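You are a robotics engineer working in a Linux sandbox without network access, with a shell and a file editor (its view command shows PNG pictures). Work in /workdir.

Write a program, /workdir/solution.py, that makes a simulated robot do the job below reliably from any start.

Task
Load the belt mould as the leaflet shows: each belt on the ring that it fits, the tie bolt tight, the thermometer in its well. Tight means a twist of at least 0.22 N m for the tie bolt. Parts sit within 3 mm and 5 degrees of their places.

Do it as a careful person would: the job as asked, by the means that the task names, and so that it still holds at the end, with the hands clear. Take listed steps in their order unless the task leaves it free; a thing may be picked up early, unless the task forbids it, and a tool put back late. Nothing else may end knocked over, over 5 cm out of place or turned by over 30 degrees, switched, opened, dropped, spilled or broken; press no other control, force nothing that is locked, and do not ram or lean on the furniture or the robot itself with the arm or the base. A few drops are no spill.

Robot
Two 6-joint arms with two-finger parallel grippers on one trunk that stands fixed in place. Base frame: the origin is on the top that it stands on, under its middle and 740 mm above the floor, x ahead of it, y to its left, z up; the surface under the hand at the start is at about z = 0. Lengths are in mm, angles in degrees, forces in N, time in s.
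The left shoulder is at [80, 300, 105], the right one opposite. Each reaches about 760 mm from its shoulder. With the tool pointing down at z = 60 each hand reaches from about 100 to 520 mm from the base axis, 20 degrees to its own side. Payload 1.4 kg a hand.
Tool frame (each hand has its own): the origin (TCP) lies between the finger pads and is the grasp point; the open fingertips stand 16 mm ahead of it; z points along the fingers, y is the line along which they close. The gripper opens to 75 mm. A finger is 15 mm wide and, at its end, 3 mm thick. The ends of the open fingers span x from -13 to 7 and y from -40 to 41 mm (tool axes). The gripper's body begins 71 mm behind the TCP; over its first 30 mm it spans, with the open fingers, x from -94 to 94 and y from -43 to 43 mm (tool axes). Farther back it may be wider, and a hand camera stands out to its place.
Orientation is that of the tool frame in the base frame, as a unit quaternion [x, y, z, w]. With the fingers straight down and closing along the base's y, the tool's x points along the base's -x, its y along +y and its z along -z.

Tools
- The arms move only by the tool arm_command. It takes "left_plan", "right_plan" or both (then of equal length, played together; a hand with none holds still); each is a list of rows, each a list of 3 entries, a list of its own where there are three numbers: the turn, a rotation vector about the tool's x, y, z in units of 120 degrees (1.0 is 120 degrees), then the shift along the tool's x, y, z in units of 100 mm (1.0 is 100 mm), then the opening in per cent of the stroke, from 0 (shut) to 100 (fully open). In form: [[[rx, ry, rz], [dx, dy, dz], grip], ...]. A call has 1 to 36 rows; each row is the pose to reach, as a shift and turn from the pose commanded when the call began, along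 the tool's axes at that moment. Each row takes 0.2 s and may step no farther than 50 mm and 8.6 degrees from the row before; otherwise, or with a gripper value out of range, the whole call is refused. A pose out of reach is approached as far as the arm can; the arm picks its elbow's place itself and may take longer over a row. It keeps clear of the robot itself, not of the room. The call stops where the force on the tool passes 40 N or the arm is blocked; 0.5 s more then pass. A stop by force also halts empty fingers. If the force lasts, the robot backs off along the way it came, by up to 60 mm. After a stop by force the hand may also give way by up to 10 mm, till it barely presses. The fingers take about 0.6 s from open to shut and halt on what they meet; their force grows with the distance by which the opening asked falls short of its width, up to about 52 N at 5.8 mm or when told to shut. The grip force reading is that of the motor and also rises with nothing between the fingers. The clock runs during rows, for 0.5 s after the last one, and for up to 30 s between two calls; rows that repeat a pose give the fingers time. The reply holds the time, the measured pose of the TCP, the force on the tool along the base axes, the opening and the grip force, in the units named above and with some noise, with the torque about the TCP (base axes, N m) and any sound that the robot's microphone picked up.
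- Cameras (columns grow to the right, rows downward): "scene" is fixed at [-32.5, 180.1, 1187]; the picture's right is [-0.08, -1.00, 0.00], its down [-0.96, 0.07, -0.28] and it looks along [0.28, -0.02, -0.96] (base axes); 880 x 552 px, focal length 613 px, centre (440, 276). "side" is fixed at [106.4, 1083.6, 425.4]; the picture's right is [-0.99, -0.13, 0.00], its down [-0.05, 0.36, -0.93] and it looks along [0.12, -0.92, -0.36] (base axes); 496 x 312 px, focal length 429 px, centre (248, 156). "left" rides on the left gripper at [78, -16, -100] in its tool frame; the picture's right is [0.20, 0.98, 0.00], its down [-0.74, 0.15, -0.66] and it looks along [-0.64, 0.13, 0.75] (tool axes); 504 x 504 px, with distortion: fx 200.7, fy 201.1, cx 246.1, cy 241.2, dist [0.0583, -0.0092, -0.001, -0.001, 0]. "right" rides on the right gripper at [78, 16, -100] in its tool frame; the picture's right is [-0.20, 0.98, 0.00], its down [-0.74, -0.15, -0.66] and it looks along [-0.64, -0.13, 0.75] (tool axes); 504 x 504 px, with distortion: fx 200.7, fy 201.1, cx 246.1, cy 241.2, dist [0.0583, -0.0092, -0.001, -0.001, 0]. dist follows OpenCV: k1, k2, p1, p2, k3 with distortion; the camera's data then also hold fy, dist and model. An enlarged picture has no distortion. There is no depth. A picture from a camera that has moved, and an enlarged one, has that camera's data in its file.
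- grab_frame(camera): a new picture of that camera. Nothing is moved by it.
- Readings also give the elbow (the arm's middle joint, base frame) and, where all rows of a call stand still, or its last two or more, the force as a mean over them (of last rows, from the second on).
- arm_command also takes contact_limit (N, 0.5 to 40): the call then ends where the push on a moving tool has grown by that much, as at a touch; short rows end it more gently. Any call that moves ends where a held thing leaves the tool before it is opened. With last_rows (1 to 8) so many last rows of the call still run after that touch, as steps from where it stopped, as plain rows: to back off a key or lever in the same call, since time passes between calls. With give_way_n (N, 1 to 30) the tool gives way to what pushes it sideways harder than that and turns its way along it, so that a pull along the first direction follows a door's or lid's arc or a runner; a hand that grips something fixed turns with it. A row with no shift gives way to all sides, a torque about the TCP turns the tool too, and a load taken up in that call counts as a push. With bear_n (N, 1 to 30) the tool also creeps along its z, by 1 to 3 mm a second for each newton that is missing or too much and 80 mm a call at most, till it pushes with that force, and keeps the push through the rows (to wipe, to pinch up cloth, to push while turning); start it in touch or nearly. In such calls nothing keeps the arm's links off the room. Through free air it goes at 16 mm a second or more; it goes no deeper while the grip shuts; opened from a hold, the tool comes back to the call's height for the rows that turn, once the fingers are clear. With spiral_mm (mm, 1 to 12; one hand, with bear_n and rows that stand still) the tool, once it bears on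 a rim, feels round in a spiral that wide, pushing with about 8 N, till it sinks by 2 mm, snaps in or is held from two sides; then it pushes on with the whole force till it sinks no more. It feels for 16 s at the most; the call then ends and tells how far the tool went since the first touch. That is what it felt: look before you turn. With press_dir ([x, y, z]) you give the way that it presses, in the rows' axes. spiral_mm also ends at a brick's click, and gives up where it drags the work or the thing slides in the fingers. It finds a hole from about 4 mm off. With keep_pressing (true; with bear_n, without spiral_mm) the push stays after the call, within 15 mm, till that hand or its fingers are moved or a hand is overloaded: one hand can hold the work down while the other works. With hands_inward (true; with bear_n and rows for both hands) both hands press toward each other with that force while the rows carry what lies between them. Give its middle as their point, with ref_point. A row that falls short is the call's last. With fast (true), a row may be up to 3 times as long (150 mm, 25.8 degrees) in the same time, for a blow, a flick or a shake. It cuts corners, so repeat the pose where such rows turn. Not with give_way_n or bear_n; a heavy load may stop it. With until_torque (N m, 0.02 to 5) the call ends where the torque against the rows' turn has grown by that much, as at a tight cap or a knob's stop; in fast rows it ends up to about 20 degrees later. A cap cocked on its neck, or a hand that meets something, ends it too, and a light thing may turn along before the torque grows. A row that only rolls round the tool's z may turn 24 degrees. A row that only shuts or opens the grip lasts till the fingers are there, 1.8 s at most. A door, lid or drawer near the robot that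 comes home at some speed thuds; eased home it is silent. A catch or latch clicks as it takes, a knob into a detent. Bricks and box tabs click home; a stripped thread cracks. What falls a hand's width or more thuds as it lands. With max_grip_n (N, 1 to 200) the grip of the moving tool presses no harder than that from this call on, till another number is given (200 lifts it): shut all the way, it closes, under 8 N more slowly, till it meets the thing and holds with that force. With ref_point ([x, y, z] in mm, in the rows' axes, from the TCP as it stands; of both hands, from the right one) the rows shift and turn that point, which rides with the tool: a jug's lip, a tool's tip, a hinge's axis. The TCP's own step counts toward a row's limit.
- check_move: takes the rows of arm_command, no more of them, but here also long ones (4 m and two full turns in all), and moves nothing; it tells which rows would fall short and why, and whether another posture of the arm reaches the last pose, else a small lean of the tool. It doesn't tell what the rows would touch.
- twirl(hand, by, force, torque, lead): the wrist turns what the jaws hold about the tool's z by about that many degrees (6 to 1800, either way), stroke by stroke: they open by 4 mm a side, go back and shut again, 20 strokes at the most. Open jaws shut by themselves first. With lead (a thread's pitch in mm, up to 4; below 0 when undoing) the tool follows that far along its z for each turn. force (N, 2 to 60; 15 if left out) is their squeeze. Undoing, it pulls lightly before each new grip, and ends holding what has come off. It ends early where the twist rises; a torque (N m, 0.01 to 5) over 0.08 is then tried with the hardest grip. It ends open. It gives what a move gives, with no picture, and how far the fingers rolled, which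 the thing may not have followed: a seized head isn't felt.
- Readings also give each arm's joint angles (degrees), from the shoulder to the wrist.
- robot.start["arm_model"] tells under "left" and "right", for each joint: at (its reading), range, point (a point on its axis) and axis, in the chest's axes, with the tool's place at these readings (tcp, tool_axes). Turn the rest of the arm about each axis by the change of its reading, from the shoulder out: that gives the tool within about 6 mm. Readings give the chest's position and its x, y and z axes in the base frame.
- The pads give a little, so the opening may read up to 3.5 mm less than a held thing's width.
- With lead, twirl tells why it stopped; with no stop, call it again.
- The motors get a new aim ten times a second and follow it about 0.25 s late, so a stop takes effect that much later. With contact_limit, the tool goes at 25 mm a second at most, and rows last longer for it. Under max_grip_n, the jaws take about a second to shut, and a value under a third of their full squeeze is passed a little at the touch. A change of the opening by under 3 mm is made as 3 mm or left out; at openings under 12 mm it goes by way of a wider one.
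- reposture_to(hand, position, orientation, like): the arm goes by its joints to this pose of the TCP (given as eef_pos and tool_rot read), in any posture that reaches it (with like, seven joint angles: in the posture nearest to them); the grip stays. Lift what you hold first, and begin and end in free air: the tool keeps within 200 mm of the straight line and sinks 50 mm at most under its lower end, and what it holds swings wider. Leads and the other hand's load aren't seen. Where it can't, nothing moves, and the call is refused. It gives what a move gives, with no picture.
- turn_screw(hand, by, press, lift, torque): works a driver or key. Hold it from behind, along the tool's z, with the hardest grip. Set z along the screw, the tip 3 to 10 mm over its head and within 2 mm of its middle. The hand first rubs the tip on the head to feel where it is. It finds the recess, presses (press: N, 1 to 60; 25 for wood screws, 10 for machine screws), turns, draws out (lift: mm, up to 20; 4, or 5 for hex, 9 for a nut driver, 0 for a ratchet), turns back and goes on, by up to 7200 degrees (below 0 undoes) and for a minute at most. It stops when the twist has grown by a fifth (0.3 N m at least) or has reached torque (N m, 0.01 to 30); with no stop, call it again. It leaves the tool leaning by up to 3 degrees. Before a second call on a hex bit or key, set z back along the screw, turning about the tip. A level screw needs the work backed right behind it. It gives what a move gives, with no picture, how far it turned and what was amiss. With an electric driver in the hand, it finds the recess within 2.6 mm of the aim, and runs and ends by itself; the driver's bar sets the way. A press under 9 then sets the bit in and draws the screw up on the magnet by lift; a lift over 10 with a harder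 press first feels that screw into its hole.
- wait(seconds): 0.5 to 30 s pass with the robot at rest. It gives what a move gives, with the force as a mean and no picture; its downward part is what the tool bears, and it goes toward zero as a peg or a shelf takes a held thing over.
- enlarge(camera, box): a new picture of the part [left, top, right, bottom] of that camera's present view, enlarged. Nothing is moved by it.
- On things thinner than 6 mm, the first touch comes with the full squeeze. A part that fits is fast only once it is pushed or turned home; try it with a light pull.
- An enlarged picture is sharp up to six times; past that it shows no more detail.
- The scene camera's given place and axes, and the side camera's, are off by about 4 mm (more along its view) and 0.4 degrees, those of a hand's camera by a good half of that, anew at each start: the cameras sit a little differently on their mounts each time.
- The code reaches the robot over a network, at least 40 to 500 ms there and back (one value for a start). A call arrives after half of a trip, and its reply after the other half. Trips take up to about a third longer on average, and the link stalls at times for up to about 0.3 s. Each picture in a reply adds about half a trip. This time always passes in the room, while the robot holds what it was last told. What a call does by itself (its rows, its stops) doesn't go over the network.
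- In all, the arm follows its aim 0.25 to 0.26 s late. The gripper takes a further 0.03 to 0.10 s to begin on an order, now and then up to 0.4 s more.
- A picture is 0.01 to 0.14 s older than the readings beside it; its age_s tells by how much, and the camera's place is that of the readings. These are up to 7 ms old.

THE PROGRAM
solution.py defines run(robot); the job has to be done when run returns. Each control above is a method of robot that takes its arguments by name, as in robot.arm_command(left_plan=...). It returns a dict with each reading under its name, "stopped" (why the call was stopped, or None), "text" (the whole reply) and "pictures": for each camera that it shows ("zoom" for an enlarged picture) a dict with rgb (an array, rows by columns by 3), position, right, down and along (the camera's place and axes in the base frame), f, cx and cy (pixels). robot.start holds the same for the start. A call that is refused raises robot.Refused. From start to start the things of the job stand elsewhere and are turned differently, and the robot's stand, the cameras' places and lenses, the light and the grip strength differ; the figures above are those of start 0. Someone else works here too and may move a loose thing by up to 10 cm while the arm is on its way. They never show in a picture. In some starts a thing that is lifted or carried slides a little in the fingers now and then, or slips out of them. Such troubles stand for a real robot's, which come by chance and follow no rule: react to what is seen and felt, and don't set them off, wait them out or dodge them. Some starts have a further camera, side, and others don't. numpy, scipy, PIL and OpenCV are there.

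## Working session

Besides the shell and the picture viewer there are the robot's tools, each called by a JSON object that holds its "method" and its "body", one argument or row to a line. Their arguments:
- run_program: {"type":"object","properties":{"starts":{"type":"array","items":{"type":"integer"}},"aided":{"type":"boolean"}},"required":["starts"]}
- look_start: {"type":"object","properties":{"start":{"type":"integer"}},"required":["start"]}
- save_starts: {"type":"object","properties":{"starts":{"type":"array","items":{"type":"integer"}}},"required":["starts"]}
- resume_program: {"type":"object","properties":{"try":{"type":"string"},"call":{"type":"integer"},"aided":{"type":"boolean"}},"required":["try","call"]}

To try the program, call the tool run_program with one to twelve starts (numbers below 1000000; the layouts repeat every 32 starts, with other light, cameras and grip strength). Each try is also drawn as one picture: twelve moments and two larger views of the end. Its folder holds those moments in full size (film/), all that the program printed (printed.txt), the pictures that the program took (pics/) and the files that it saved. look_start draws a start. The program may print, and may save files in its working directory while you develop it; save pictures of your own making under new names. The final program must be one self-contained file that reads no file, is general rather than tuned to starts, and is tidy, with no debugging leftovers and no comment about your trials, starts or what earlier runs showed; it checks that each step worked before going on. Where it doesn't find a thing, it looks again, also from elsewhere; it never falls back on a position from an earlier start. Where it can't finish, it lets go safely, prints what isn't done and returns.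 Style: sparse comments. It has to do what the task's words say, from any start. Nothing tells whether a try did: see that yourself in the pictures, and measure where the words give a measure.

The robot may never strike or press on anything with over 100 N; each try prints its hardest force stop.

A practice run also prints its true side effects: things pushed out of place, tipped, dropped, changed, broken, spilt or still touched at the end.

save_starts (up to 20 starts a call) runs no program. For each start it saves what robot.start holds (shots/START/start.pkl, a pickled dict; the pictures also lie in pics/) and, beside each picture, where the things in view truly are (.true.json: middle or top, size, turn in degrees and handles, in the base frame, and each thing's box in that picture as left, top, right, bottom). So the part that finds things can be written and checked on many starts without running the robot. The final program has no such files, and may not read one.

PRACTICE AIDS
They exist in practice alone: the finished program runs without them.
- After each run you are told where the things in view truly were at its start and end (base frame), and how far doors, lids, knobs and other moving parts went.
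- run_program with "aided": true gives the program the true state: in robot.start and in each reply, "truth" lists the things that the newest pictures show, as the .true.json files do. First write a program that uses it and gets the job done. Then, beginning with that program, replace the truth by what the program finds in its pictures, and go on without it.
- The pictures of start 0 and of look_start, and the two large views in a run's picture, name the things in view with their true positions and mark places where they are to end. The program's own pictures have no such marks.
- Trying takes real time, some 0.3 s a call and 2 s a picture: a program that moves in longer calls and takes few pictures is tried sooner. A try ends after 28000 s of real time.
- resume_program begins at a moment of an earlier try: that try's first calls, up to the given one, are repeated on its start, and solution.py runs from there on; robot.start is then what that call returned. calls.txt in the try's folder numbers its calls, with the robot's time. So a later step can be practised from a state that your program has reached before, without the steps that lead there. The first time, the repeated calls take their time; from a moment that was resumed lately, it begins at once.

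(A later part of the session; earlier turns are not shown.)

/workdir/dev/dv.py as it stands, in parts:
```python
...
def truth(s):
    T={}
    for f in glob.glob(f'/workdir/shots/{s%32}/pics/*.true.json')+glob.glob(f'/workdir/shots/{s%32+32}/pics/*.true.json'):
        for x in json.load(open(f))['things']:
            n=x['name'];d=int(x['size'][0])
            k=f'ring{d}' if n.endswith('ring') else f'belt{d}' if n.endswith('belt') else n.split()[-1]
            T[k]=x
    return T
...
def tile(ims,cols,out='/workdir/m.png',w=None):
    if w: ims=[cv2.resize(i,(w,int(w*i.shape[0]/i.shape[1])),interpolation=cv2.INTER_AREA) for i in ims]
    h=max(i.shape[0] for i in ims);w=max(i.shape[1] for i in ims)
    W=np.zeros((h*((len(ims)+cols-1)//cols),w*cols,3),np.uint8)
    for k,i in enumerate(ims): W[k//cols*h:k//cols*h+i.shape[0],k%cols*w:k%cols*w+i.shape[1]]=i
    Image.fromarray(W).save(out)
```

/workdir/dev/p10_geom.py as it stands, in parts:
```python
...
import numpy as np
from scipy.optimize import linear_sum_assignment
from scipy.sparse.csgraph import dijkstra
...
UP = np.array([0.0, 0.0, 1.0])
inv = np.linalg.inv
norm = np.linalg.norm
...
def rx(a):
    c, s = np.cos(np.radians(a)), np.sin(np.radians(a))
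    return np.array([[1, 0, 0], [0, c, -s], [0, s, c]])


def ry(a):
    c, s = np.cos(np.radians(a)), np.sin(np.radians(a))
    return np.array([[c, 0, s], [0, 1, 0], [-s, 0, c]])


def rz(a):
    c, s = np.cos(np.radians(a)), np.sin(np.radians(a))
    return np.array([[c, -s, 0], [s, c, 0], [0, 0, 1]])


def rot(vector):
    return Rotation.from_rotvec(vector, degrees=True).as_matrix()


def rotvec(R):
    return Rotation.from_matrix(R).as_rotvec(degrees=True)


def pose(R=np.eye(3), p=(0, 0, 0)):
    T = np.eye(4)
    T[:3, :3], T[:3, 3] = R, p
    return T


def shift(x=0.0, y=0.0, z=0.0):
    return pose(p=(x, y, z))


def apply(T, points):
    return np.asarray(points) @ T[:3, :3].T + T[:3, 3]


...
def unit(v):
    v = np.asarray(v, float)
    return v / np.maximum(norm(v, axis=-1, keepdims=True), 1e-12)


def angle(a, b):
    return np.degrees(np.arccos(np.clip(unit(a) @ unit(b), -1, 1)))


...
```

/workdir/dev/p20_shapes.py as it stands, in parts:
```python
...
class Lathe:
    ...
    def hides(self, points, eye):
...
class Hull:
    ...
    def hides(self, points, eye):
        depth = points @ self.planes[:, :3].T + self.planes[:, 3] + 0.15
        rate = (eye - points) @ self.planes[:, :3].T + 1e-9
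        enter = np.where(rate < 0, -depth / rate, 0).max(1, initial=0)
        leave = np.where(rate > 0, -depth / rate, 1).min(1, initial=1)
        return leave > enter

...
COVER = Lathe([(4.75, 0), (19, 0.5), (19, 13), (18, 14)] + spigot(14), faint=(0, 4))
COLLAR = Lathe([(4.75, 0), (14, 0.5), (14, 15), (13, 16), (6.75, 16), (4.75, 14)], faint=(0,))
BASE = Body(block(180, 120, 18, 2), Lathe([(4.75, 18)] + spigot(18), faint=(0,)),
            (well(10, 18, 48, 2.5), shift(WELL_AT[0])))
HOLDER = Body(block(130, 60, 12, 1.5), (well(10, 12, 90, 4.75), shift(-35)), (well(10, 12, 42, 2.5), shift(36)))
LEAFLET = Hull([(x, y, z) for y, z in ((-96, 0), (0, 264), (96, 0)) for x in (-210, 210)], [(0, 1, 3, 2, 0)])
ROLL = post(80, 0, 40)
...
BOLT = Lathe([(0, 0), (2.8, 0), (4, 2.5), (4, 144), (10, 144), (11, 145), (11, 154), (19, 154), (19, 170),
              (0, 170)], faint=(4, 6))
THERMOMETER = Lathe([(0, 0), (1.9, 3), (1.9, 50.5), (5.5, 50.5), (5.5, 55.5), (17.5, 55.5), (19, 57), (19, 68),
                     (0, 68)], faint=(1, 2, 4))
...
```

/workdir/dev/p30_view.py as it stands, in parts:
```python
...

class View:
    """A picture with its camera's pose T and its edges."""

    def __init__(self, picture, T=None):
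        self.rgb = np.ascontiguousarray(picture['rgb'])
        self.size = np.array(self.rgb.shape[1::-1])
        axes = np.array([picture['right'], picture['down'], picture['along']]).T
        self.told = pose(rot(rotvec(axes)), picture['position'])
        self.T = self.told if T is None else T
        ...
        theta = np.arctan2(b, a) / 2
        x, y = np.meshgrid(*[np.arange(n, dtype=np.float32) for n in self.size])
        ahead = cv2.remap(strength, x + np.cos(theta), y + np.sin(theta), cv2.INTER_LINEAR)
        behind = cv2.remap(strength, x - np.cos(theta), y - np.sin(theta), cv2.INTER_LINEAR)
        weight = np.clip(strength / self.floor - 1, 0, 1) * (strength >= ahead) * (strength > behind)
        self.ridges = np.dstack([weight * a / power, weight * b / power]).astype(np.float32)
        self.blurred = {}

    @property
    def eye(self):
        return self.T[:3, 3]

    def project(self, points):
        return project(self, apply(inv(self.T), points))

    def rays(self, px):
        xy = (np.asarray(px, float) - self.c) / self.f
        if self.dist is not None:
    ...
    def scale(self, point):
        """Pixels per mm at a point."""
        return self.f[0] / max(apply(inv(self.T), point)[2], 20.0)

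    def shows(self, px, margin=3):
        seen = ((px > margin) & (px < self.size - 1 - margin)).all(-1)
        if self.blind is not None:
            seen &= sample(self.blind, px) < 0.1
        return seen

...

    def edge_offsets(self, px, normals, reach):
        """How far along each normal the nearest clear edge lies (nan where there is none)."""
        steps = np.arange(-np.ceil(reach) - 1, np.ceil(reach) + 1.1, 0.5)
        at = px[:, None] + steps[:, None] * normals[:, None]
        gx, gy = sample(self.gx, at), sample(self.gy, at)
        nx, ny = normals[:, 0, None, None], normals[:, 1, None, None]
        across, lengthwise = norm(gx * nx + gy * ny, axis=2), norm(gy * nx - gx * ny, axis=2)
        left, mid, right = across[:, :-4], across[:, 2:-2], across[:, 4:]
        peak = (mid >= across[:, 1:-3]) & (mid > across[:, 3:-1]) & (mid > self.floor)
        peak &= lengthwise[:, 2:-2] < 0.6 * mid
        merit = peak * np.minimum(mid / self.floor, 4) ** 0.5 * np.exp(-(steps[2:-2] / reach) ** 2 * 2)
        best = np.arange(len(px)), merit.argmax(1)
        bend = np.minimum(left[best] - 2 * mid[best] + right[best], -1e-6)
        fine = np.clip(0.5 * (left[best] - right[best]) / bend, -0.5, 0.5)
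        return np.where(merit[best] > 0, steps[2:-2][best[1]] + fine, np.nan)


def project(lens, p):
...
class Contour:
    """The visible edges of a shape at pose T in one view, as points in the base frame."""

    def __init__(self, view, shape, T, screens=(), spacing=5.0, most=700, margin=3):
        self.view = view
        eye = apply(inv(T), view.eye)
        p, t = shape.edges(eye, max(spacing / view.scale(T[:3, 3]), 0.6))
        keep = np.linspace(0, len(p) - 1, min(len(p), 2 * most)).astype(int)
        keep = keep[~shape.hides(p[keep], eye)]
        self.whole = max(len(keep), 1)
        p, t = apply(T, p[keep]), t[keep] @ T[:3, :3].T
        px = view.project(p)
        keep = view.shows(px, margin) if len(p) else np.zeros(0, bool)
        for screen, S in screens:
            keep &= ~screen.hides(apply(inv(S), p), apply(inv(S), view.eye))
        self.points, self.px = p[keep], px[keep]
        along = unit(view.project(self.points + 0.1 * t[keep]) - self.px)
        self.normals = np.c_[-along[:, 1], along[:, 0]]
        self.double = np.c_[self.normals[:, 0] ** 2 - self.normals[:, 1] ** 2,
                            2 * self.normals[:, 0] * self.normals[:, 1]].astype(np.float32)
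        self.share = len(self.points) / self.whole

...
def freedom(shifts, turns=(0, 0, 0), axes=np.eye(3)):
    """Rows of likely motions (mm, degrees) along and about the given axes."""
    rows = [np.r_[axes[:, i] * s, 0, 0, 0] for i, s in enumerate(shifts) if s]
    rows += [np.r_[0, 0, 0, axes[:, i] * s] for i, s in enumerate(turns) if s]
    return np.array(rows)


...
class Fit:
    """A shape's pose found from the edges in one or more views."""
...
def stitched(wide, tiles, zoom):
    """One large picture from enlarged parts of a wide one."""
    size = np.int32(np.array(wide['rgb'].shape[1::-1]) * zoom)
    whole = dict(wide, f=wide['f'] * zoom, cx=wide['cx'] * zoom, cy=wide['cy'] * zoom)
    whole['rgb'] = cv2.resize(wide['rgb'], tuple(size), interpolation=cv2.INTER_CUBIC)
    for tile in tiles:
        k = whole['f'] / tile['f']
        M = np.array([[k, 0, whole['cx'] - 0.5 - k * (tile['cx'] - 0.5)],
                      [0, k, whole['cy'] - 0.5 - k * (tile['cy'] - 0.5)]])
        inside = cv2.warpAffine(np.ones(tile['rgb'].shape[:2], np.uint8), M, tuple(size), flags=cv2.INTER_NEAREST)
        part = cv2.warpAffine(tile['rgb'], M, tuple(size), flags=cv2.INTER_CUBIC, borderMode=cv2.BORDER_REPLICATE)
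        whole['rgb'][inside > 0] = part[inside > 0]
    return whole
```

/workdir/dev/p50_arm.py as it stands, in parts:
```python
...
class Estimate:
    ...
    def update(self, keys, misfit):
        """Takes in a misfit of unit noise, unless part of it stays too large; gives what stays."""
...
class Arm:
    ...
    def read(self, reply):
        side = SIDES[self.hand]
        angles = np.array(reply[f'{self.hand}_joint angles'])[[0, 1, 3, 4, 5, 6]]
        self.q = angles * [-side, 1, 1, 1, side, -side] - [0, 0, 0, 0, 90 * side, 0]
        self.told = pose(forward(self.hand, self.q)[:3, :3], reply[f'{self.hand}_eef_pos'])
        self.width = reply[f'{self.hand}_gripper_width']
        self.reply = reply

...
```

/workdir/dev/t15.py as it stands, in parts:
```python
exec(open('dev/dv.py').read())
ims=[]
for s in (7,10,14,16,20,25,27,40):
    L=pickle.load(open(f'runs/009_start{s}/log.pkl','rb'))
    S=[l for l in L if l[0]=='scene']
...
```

View /workdir/m.png

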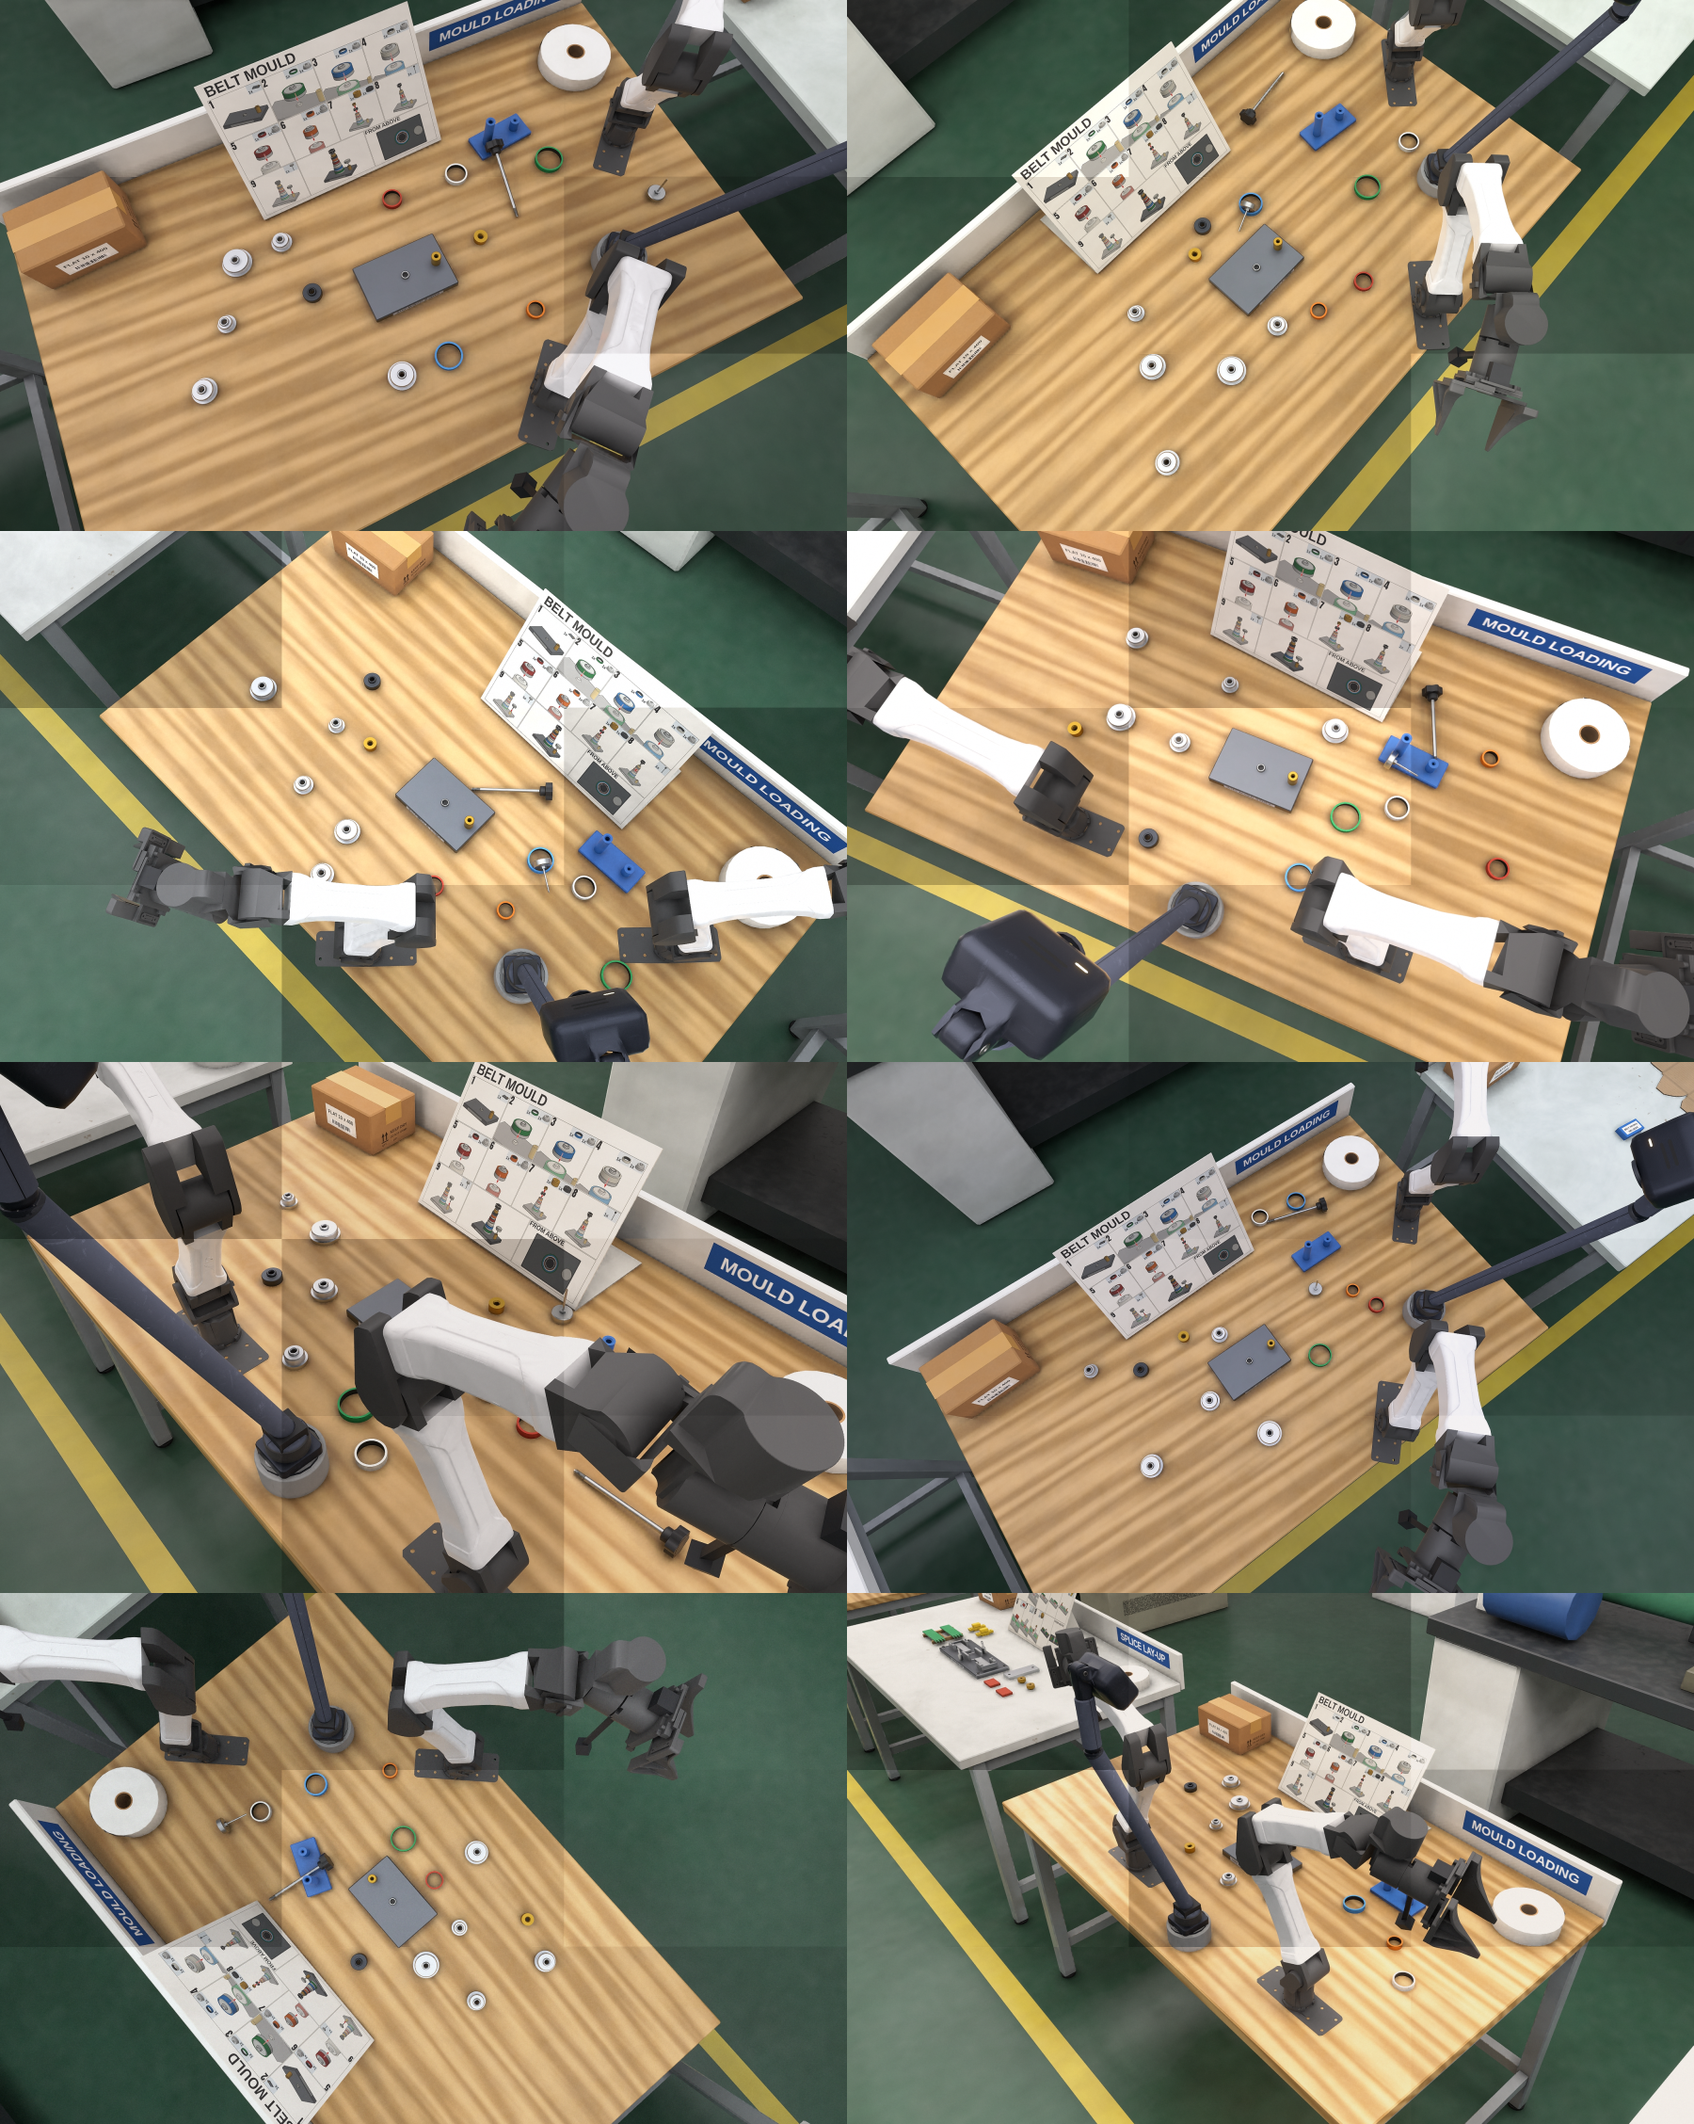

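View /workdir/m2.png

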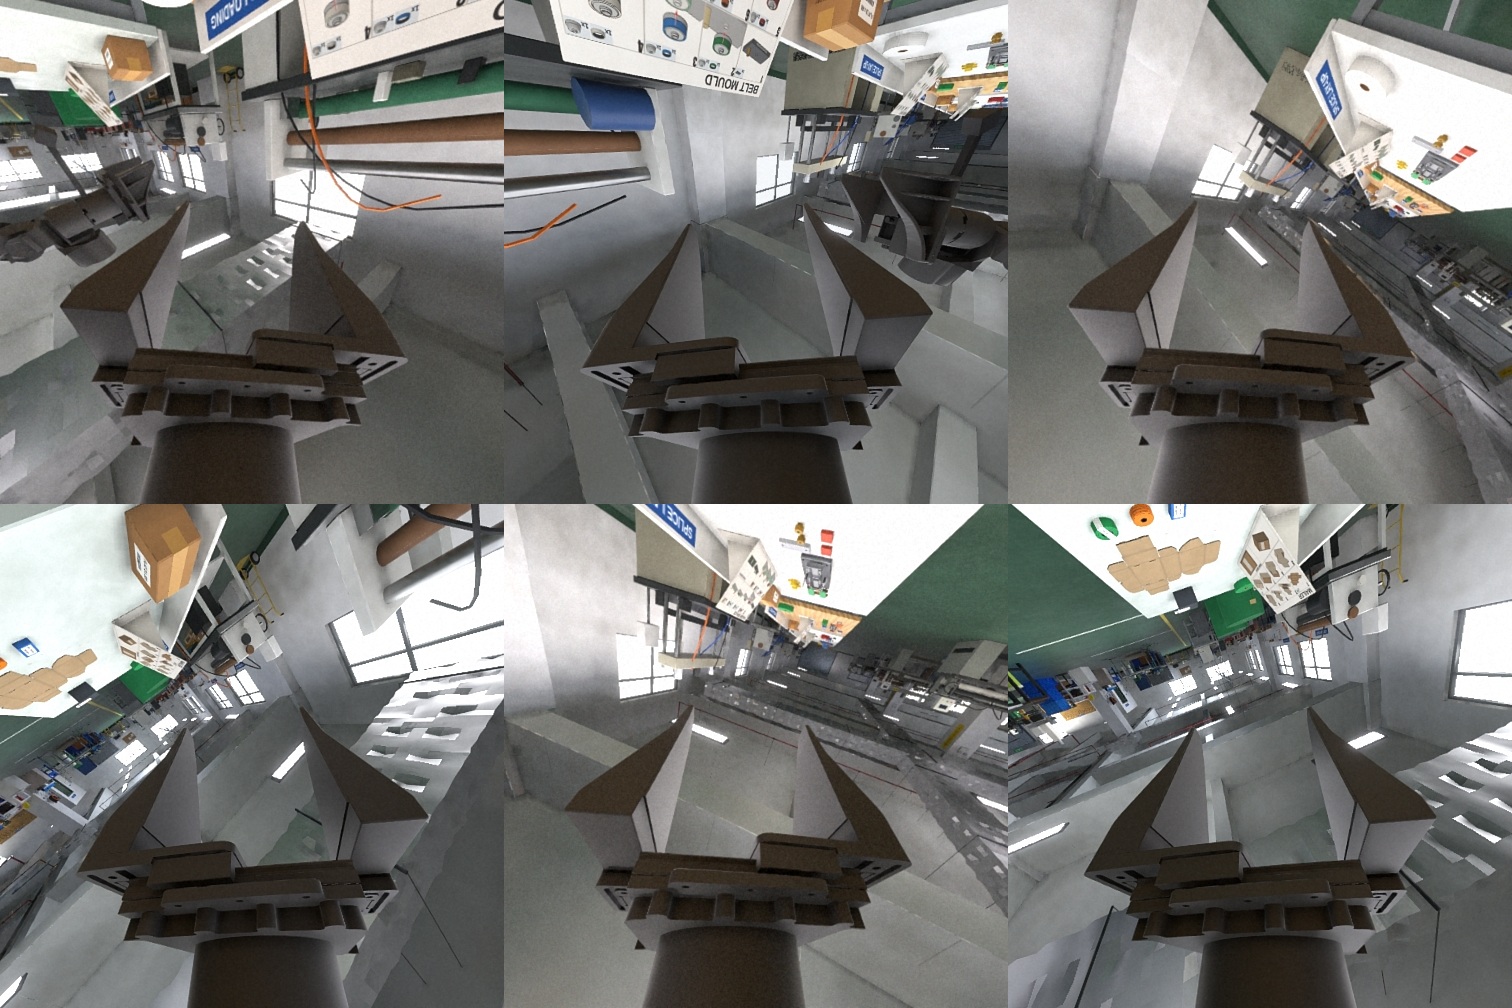

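```bash
cd /workdir
python3 - <<'E'
s=open('dev/p30_view.py').read()
old=s[s.index('class View:'):s.index('    @property\n    def eye')]
new='''class Edges:
    """The edges of a colour picture; ridges holds their direction as a doubled angle."""

    def __init__(self, rgb):
        self.rgb = np.ascontiguousarray(rgb)
        self.size = np.array(rgb.shape[1::-1])
        self.lab = cv2.cvtColor(self.rgb.astype(np.float32) / 255, cv2.COLOR_RGB2Lab)
        smooth = np.dstack([cv2.GaussianBlur(self.lab[..., i], (0, 0), s) * w
                            for i, (s, w) in enumerate([(0.9, 1), (1.1, 0.7), (1.1, 0.7)])])
        self.gx = cv2.Scharr(smooth, -1, 1, 0, scale=1 / 32)
        self.gy = cv2.Scharr(smooth, -1, 0, 1, scale=1 / 32)
        total = np.ones((1, 3))
        a, b = cv2.transform(self.gx ** 2 - self.gy ** 2, total), cv2.transform(2 * self.gx * self.gy, total)
        power = cv2.magnitude(a, b) + 1e-9
        strength = np.sqrt(power)
        self.floor = float(np.clip(2.5 * np.median(strength[::3, ::3]), 0.45, 1.3))
        dx, dy = cv2.polarToCart(None, cv2.phase(a, b) / 2)
        x, y = np.meshgrid(*[np.arange(n, dtype=np.float32) for n in self.size], sparse=True)
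        ahead = cv2.remap(strength, x + dx, y + dy, cv2.INTER_LINEAR)
        behind = cv2.remap(strength, x - dx, y - dy, cv2.INTER_LINEAR)
        weight = np.clip(strength / self.floor - 1, 0, 1) * (strength >= ahead) * (strength > behind)
        self.ridges = np.dstack([weight * a / power, weight * b / power])
        self.blurred = {}

    def oriented(self, sigma):
        if sigma not in self.blurred:
            self.blurred[sigma] = cv2.GaussianBlur(self.ridges, (0, 0), sigma) * np.float32(2.5 * sigma)
        return self.blurred[sigma]


class View(Edges):
    """A picture with its camera's pose T, and the shapes known to stand in the way."""

    def __init__(self, picture):
        super().__init__(picture['rgb'])
        axes = np.array([picture['right'], picture['down'], picture['along']]).T
        self.T = self.told = pose(rot(rotvec(axes)), picture['position'])
        self.f = np.array([picture['f'], picture.get('fy', picture['f'])])
        self.c = np.array([picture['cx'], picture['cy']]) - 0.5
        self.dist = picture.get('dist')
        self.screens = []

'''
s=s.replace(old,new)
old=s[s.index('    def shows(self'):s.index('    def edge_offsets')]
s=s.replace(old,'''    def shows(self, points, screens=()):
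        px = self.project(points)
        seen = ((px > 3) & (px < self.size - 4)).all(-1) & ((points - self.eye) @ self.T[:3, 2] > 10)
        for screen, S in self.screens + list(screens):
            seen &= ~screen.hides(apply(inv(S), points), apply(inv(S), self.eye))
        return seen

''')
s=s.replace('''        px = view.project(p)
        keep = view.shows(px, margin) if len(p) else np.zeros(0, bool)
        for screen, S in screens:
            keep &= ~screen.hides(apply(inv(S), p), apply(inv(S), view.eye))
        self.points, self.px = p[keep], px[keep]
''','''        keep = view.shows(p, screens)
        self.points, self.px = p[keep], view.project(p[keep])
''').replace("spacing=5.0, most=700, margin=3):","spacing=5.0, most=700):")
s=s.replace('''        whole['rgb'][inside > 0] = part[inside > 0]
''','''        gain = np.divide(cv2.mean(whole['rgb'], inside)[:3], cv2.mean(part, inside)[:3])
        cv2.copyTo(cv2.transform(part, np.diag(gain)), inside, whole['rgb'])
''')
open('dev/p30_view.py','w').write(s)
s=open('dev/p10_geom.py').read()
s=s.replace("from scipy.optimize","from scipy import fft\nfrom scipy.optimize")
open('dev/p10_geom.py','w').write(s)
E
cat > dev/p35_find.py <<'E'


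# ---------------------------------------------------------------- finding things

SIZES = (60, 54, 48, 42, 36)
ROUND = {f'{kind} {size}': make(size) for size in SIZES for kind, make in (('ring', ring), ('belt', belt))}
ROUND.update(cover=COVER, collar=COLLAR)
SHAPES = dict(ROUND, base=BASE, holder=HOLDER, bolt=BOLT, thermometer=THERMOMETER, leaflet=LEAFLET, roll=ROLL)
ON_DIAL = pose(rx(180), (0, 0, 68))
ON_TABLE = freedom((5, 5, 0))


def circle(radius):
    a = np.linspace(0, 2 * np.pi, 60, endpoint=False)
    return radius * np.exp(1j * a), np.exp(2j * a)


def strokes(*lines):
    """Points and doubled normals (as complex numbers) along lines (x, y, x, y) and their mirror images."""
    ends = [(complex(a, b * side), complex(c, d * side)) for a, b, c, d in lines for side in (1, -1)]
    parts = [np.linspace(a, b, int(abs(b - a) / 2.5) + 2) for a, b in ends]
    return np.concatenate(parts), np.concatenate([-np.sign(p[1] - p[0]) ** 2 * np.ones(len(p)) for p in parts])


def rectangle(length, width):
    return strokes((-length / 2, width / 2, length / 2, width / 2),
                   *[(x, 0, x, width / 2) for x in (length / 2, -length / 2)])


def lying(middle, height, incline):
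    """The pose of a rod that lies along x, given a point of its axis and how its head is raised."""
    return shift(z=height) @ pose(ry(90 - incline)) @ shift(z=-middle)


class Overhead:
    """A view laid out flat on the table, in which outlines are sought."""

    def __init__(self, view, low, high):
        self.low = np.array(low, float)
        x, y = np.meshgrid(np.arange(low[0], high[0], 4.0), np.arange(low[1], high[1], 4.0))
        points = np.stack([x + 1.5, y + 1.5, np.full_like(x, 13)], -1)
        px = cv2.resize(view.project(points).astype(np.float32), None, fx=4, fy=4)
        flat = Edges(cv2.remap(view.rgb, px, None, cv2.INTER_LINEAR, borderMode=cv2.BORDER_REPLICATE))
        seen = view.shows(points.reshape(-1, 3)).reshape(x.shape).astype(np.float32)
        self.spectra = {}
        for cell, blur in ((2, 1.6), (4, 4.0)):
            field = flat.oriented(blur)[::cell, ::cell] * cv2.resize(seen, None, fx=4 / cell, fy=4 / cell)[..., None]
            field = np.ascontiguousarray(field).view(np.complex64)[..., 0]
            field /= np.maximum(np.abs(field), 1)
            self.spectra[cell] = fft.fft2(field, [fft.next_fast_len(n + 100 // cell) for n in field.shape])

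    def matches(self, outlines, yaws, cell, most, apart):
        """The best places (pose, number of the outline) of any of the outlines."""
        spectrum = self.spectra[cell]
        best, which = np.zeros(spectrum.shape, np.float32), np.zeros(spectrum.shape, int)
        trials = [(i, yaw) for i in range(len(outlines)) for yaw in yaws]
        for k, (i, yaw) in enumerate(trials):
            turn = np.exp(1j * np.radians(yaw))
            points, normals = outlines[i]
            at = points * turn / cell
            kernel = np.zeros(spectrum.shape, np.complex64)
            np.add.at(kernel, (np.rint(at.imag).astype(int), np.rint(at.real).astype(int)), normals * turn ** 2)
            score = fft.ifft2(spectrum * fft.fft2(kernel).conj()).real / len(points)
            which[score > best] = k
            best = np.maximum(best, score)
        found = []
        while len(found) < most and best.max() > 0.2:
            row, column = np.unravel_index(best.argmax(), best.shape)
            i, yaw = trials[which[row, column]]
            found.append((pose(rz(yaw), (*(self.low + [column * cell, row * cell]), 0)), i))
            cv2.circle(best, (int(column), int(row)), int(apart / cell), 0, -1)
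        return found


def glance(view, shape, T, span):
    """A quick match of a shape near the pose T: its score and its pose."""
    contour = Contour(view, shape, T, most=80)
    if contour.share < 0.5:
        return 0.0, T
    offsets = np.mgrid[-span:span + 1:1.25, -span:span + 1:1.25, 0:1].reshape(3, -1).T
    middle = contour.points.mean(0)
    steps = view.project(middle + offsets) - view.project(middle)
    scores = contour.scores(contour.px + steps[:, None], 1.3)
    return scores.max(), shift(*offsets[scores.argmax()]) @ T


def best_fits(view, shape, poses, free, span, count):
    guesses = sorted((glance(view, shape, T, span) for T in poses), key=lambda guess: -guess[0])
    return [Fit([view], shape, T, free(T), pivot=apply(T, shape.centre), search=len(free(T)) > 3)
            for score, T in guesses[:count] if score > 0.2]


def rod_freedom(T):
    along = unit(T[:3, 2] * [1, 1, 0])
    return freedom((4, 4, 3), (0, 6, 6), np.c_[along, np.cross(UP, along), UP])


def detect(view, names, low=(-250, -830), high=(880, 830)):
    """Candidate fits for each of the named things, within a part of the table."""
    overhead = Overhead(view, low, high)
    found = {name: [] for name in names}
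    radii = np.arange(12.5, 31, 1.5)
    if set(names) & {*ROUND, 'thermometer'}:
        circles = overhead.matches([circle(r) for r in radii], [0], 2, 45, 12)
        for name in set(names) & {*ROUND, 'thermometer'}:
            rest = ON_DIAL if name == 'thermometer' else np.eye(4)
            poses = [T @ rest for T, i in circles if -7.5 < radii[i] - SHAPES[name].radius < 3]
            found[name] += best_fits(view, SHAPES[name], poses, lambda T: ON_TABLE, 10, 3)
    flat = freedom((4, 4, 0), (0, 0, 2.5))
    for name, outline in (('base', rectangle(178, 118)), ('holder', rectangle(129, 59))):
        if name in names:
            places = overhead.matches([outline], range(0, 180, 5), 4, 6, 25)
            poses = [T @ pose(rz(yaw)) for T, _ in places for yaw in (-2, 0, 2, 178, 180, 182)]
            found[name] += best_fits(view, SHAPES[name], poses, lambda T: flat, 8, 6)
    if 'roll' in names:
        poses = [T for T, _ in overhead.matches([circle(82)], [0], 4, 4, 30)]
        found['roll'] += best_fits(view, ROLL, poses, lambda T: ON_TABLE, 28, 2)
    rods = {'bolt': (strokes((-80, 4, 55, 4), (68, 8, 68, 18), (85, 0, 85, 18)), 4, [lying(85, 14, 6)]),
            'thermometer': (strokes((-30, 1.9, 12, 1.9), (22, 6, 22, 18), (22, 19, 33, 19), (34, 0, 34, 18)), 10,
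                            [lying(34, 12, 19), lying(34, 20, 0)])}
    for name, (outline, step, rests) in rods.items():
        if name in names and not any(fit.support > 0.85 for fit in found[name]):
            places = overhead.matches([outline], range(0, 360, step), 2, 30, 12)
            poses = [T @ pose(rz(yaw)) @ rest for T, _ in places for yaw in (0, 180) for rest in rests]
            found[name] += best_fits(view, SHAPES[name], poses, rod_freedom, 10, 6)
    return found
E
cat > dev/t16.py <<'E'
exec(open('dev/dv.py').read())
def tk(n): return n.replace(' ','').replace('roll','belting')
for s in map(int,sys.argv[1:]):
    L=pickle.load(open(f'runs/009_start{s}/log.pkl','rb'));tr=truth(s)
    for S in [l for l in L if l[0]=='scene']:
        t=time.time();v=View(stitched(S[1],S[2],2.6));t1=time.time()
        F=detect(v,[n for n in SHAPES if n!='leaflet'])
        o=[]
        for n,fs in F.items():
            x=tr.get(tk(n))
            d=[norm((apply(f.T,SHAPES[n].centre)-x['centre'])[:2]) if x else -1 for f in fs]
            good=max([f.support for f,k in zip(fs,d) if k<22],default=0);bad=max([f.support for f,k in zip(fs,d) if k>=22],default=0)
            o.append(f'{tk(n)[0]+tk(n)[-2:]} {good*100:.0f}/{bad*100:.0f}')
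        print(s,'%.1f %.1f'%(t1-t,time.time()-t1),' '.join(o))
E
python3 dev/t16.py 7 10 14 16 & python3 dev/t16.py 20 25 27 40; wait
```

```text
20 1.5 3.7 r60 91/55 b60 99/54 r54 0/54 b54 0/59 r48 88/58 b48 98/60 r42 89/56 b42 100/52 r36 79/55 b36 98/65 cer 82/72 car 0/57 bse 81/0 her 72/0 blt 0/62 ter 59/57 bng 72/0
20 1.4 4.0 r60 89/34 b60 62/52 r54 0/53 b54 0/62 r48 89/54 b48 98/57 r42 88/57 b42 0/61 r36 80/54 b36 0/63 cer 83/70 car 84/60 bse 0/39 her 0/21 blt 0/60 ter 72/57 bng 26/0
25 1.4 3.5 r60 96/61 b60 99/99 r54 91/68 b54 98/85 r48 94/69 b48 95/79 r42 91/64 b42 0/81 r36 85/69 b36 0/71 cer 84/92 car 83/74 bse 87/0 her 67/40 blt 0/56 ter 0/76 bng 74/0
25 1.3 3.4 r60 97/62 b60 100/100 r54 90/68 b54 97/86 r48 94/65 b48 96/82 r42 90/64 b42 99/81 r36 85/64 b36 97/68 cer 83/92 car 85/74 bse 87/0 her 75/33 blt 0/56 ter 74/78 bng 93/0
27 1.3 3.5 r60 97/58 b60 76/88 r54 97/68 b54 0/99 r48 92/67 b48 94/80 r42 92/55 b42 100/79 r36 94/59 b36 0/99 cer 90/84 car 81/90 bse 84/0 her 62/0 blt 0/58 ter 68/74 bng 43/0
27 1.2 3.5 r60 97/62 b60 98/88 r54 98/68 b54 100/99 r48 92/66 b48 94/80 r42 92/62 b42 100/79 r36 96/59 b36 96/99 cer 90/85 car 80/87 bse 93/0 her 63/0 blt 0/61 ter 62/73 bng 72/0
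40 1.2 3.2 r60 77/40 b60 0/52 r54 76/54 b54 98/51 r48 0/50 b48 97/59 r42 83/40 b42 0/59 r36 75/61 b36 93/64 cer 83/59 car 88/65 bse 0/40 her 74/0 blt 0/59 ter 0/72 bng 84/0
40 1.2 3.2 r60 79/39 b60 0/51 r54 76/53 b54 98/52 r48 0/57 b48 96/51 r42 82/43 b42 0/59 r36 74/60 b36 93/59 cer 83/61 car 92/58 bse 0/28 her 26/25 blt 0/54 ter 0/71 bng 79/0
7 1.6 3.7 r60 93/59 b60 98/66 r54 94/54 b54 96/77 r48 89/54 b48 0/69 r42 90/51 b42 100/64 r36 91/62 b36 99/63 cer 86/76 car 0/70 bse 87/0 her 65/0 blt 0/59 ter 82/72 bng 56/0
7 1.4 3.4 r60 94/59 b60 98/65 r54 94/56 b54 97/80 r48 89/60 b48 96/69 r42 91/53 b42 100/66 r36 91/64 b36 97/63 cer 88/76 car 79/75 bse 88/0 her 75/0 blt 0/58 ter 82/70 bng 66/0
10 1.4 3.6 r60 94/55 b60 0/75 r54 92/57 b54 94/72 r48 96/67 b48 0/79 r42 92/60 b42 100/85 r36 92/62 b36 98/77 cer 83/80 car 85/72 bse 95/0 her 31/0 blt 0/71 ter 0/65 bng 91/0
10 1.3 3.7 r60 93/55 b60 99/74 r54 92/58 b54 94/72 r48 96/65 b48 96/78 r42 91/58 b42 100/86 r36 91/62 b36 98/78 cer 83/80 car 86/72 bse 95/0 her 75/0 blt 0/68 ter 0/65 bng 94/0
14 1.3 3.7 r60 89/44 b60 81/69 r54 0/56 b54 94/68 r48 78/71 b48 97/62 r42 90/55 b42 99/75 r36 83/57 b36 93/73 cer 79/81 car 85/72 bse 33/0 her 81/0 blt 0/57 ter 0/84 bng 47/34
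14 1.2 3.5 r60 89/58 b60 81/73 r54 92/51 b54 93/76 r48 66/64 b48 98/70 r42 91/59 b42 0/73 r36 84/62 b36 94/72 cer 77/68 car 87/70 bse 93/0 her 82/0 blt 0/57 ter 60/67 bng 63/25
16 1.2 3.5 r60 88/57 b60 98/63 r54 0/58 b54 98/62 r48 0/57 b48 0/61 r42 91/58 b42 98/72 r36 86/56 b36 96/67 cer 83/63 car 77/71 bse 90/0 her 0/27 blt 0/60 ter 0/79 bng 94/0
16 1.2 3.5 r60 88/55 b60 98/65 r54 92/53 b54 79/61 r48 87/63 b48 98/63 r42 89/60 b42 98/64 r36 87/56 b36 96/58 cer 82/72 car 76/82 bse 90/0 her 75/0 blt 0/55 ter 61/67 bng 93/0
```

```bash
cd /workdir; python3 - <<'E'
s=open('dev/p35_find.py').read()
s=s.replace("np.concatenate([-np.sign(p[1] - p[0]) ** 2 * np.ones(len(p)) for p in parts])","np.concatenate([-np.exp(2j * np.angle(np.gradient(p))) for p in parts])")
open('dev/p35_find.py','w').write(s)
s=open('dev/dv.py').read()
s+='''
def crop(view,shape,T,w=200,screens=(),text=''):
    c=view.project(apply(T,shape.centre));r=shape.bound*view.scale(apply(T,shape.centre))*1.25;z=w/2/r
    im=cv2.warpAffine(view.rgb,np.array([[z,0,w/2-z*c[0]],[0,z,w/2-z*c[1]]]),(w,w),flags=cv2.INTER_CUBIC)
    k=Contour(view,shape,T,screens)
    if len(k.px):
        for p,o in zip(k.px,view.edge_offsets(k.px,k.normals,2.3)):
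            cv2.circle(im,tuple(np.int32(((p-c)*z+w/2)*16)),12,(0,255,0) if abs(o)<1.3 else (255,0,0),-1,cv2.LINE_AA,4)
    cv2.putText(im,text,(2,12),0,0.42,(255,0,255),1)
    return im
'''
open('dev/dv.py','w').write(s)
E
cat > dev/t17.py <<'E'
exec(open('dev/dv.py').read())
def tk(n): return n.replace(' ','').replace('roll','belting')
ims=[]
for s in map(int,sys.argv[2:]):
    L=pickle.load(open(f'runs/009_start{s}/log.pkl','rb'));tr=truth(s)
    S=[l for l in L if l[0]=='scene'][1]
    v=View(stitched(S[1],S[2],2.6));F=detect(v,sys.argv[1].split(','))
    for n,fs in F.items():
        for f in sorted(fs,key=lambda f:-f.support)[:2]: ims.append(crop(v,SHAPES[n],f.T,text=f'{s} {n} {f.support:.2f} {f.share:.2f}'))
tile(ims,8)
E
python3 dev/t17.py 'belt 60,belt 54,cover,collar,bolt,thermometer,holder,belt 36' 25 27 10 16
```

```text
(no output)
```

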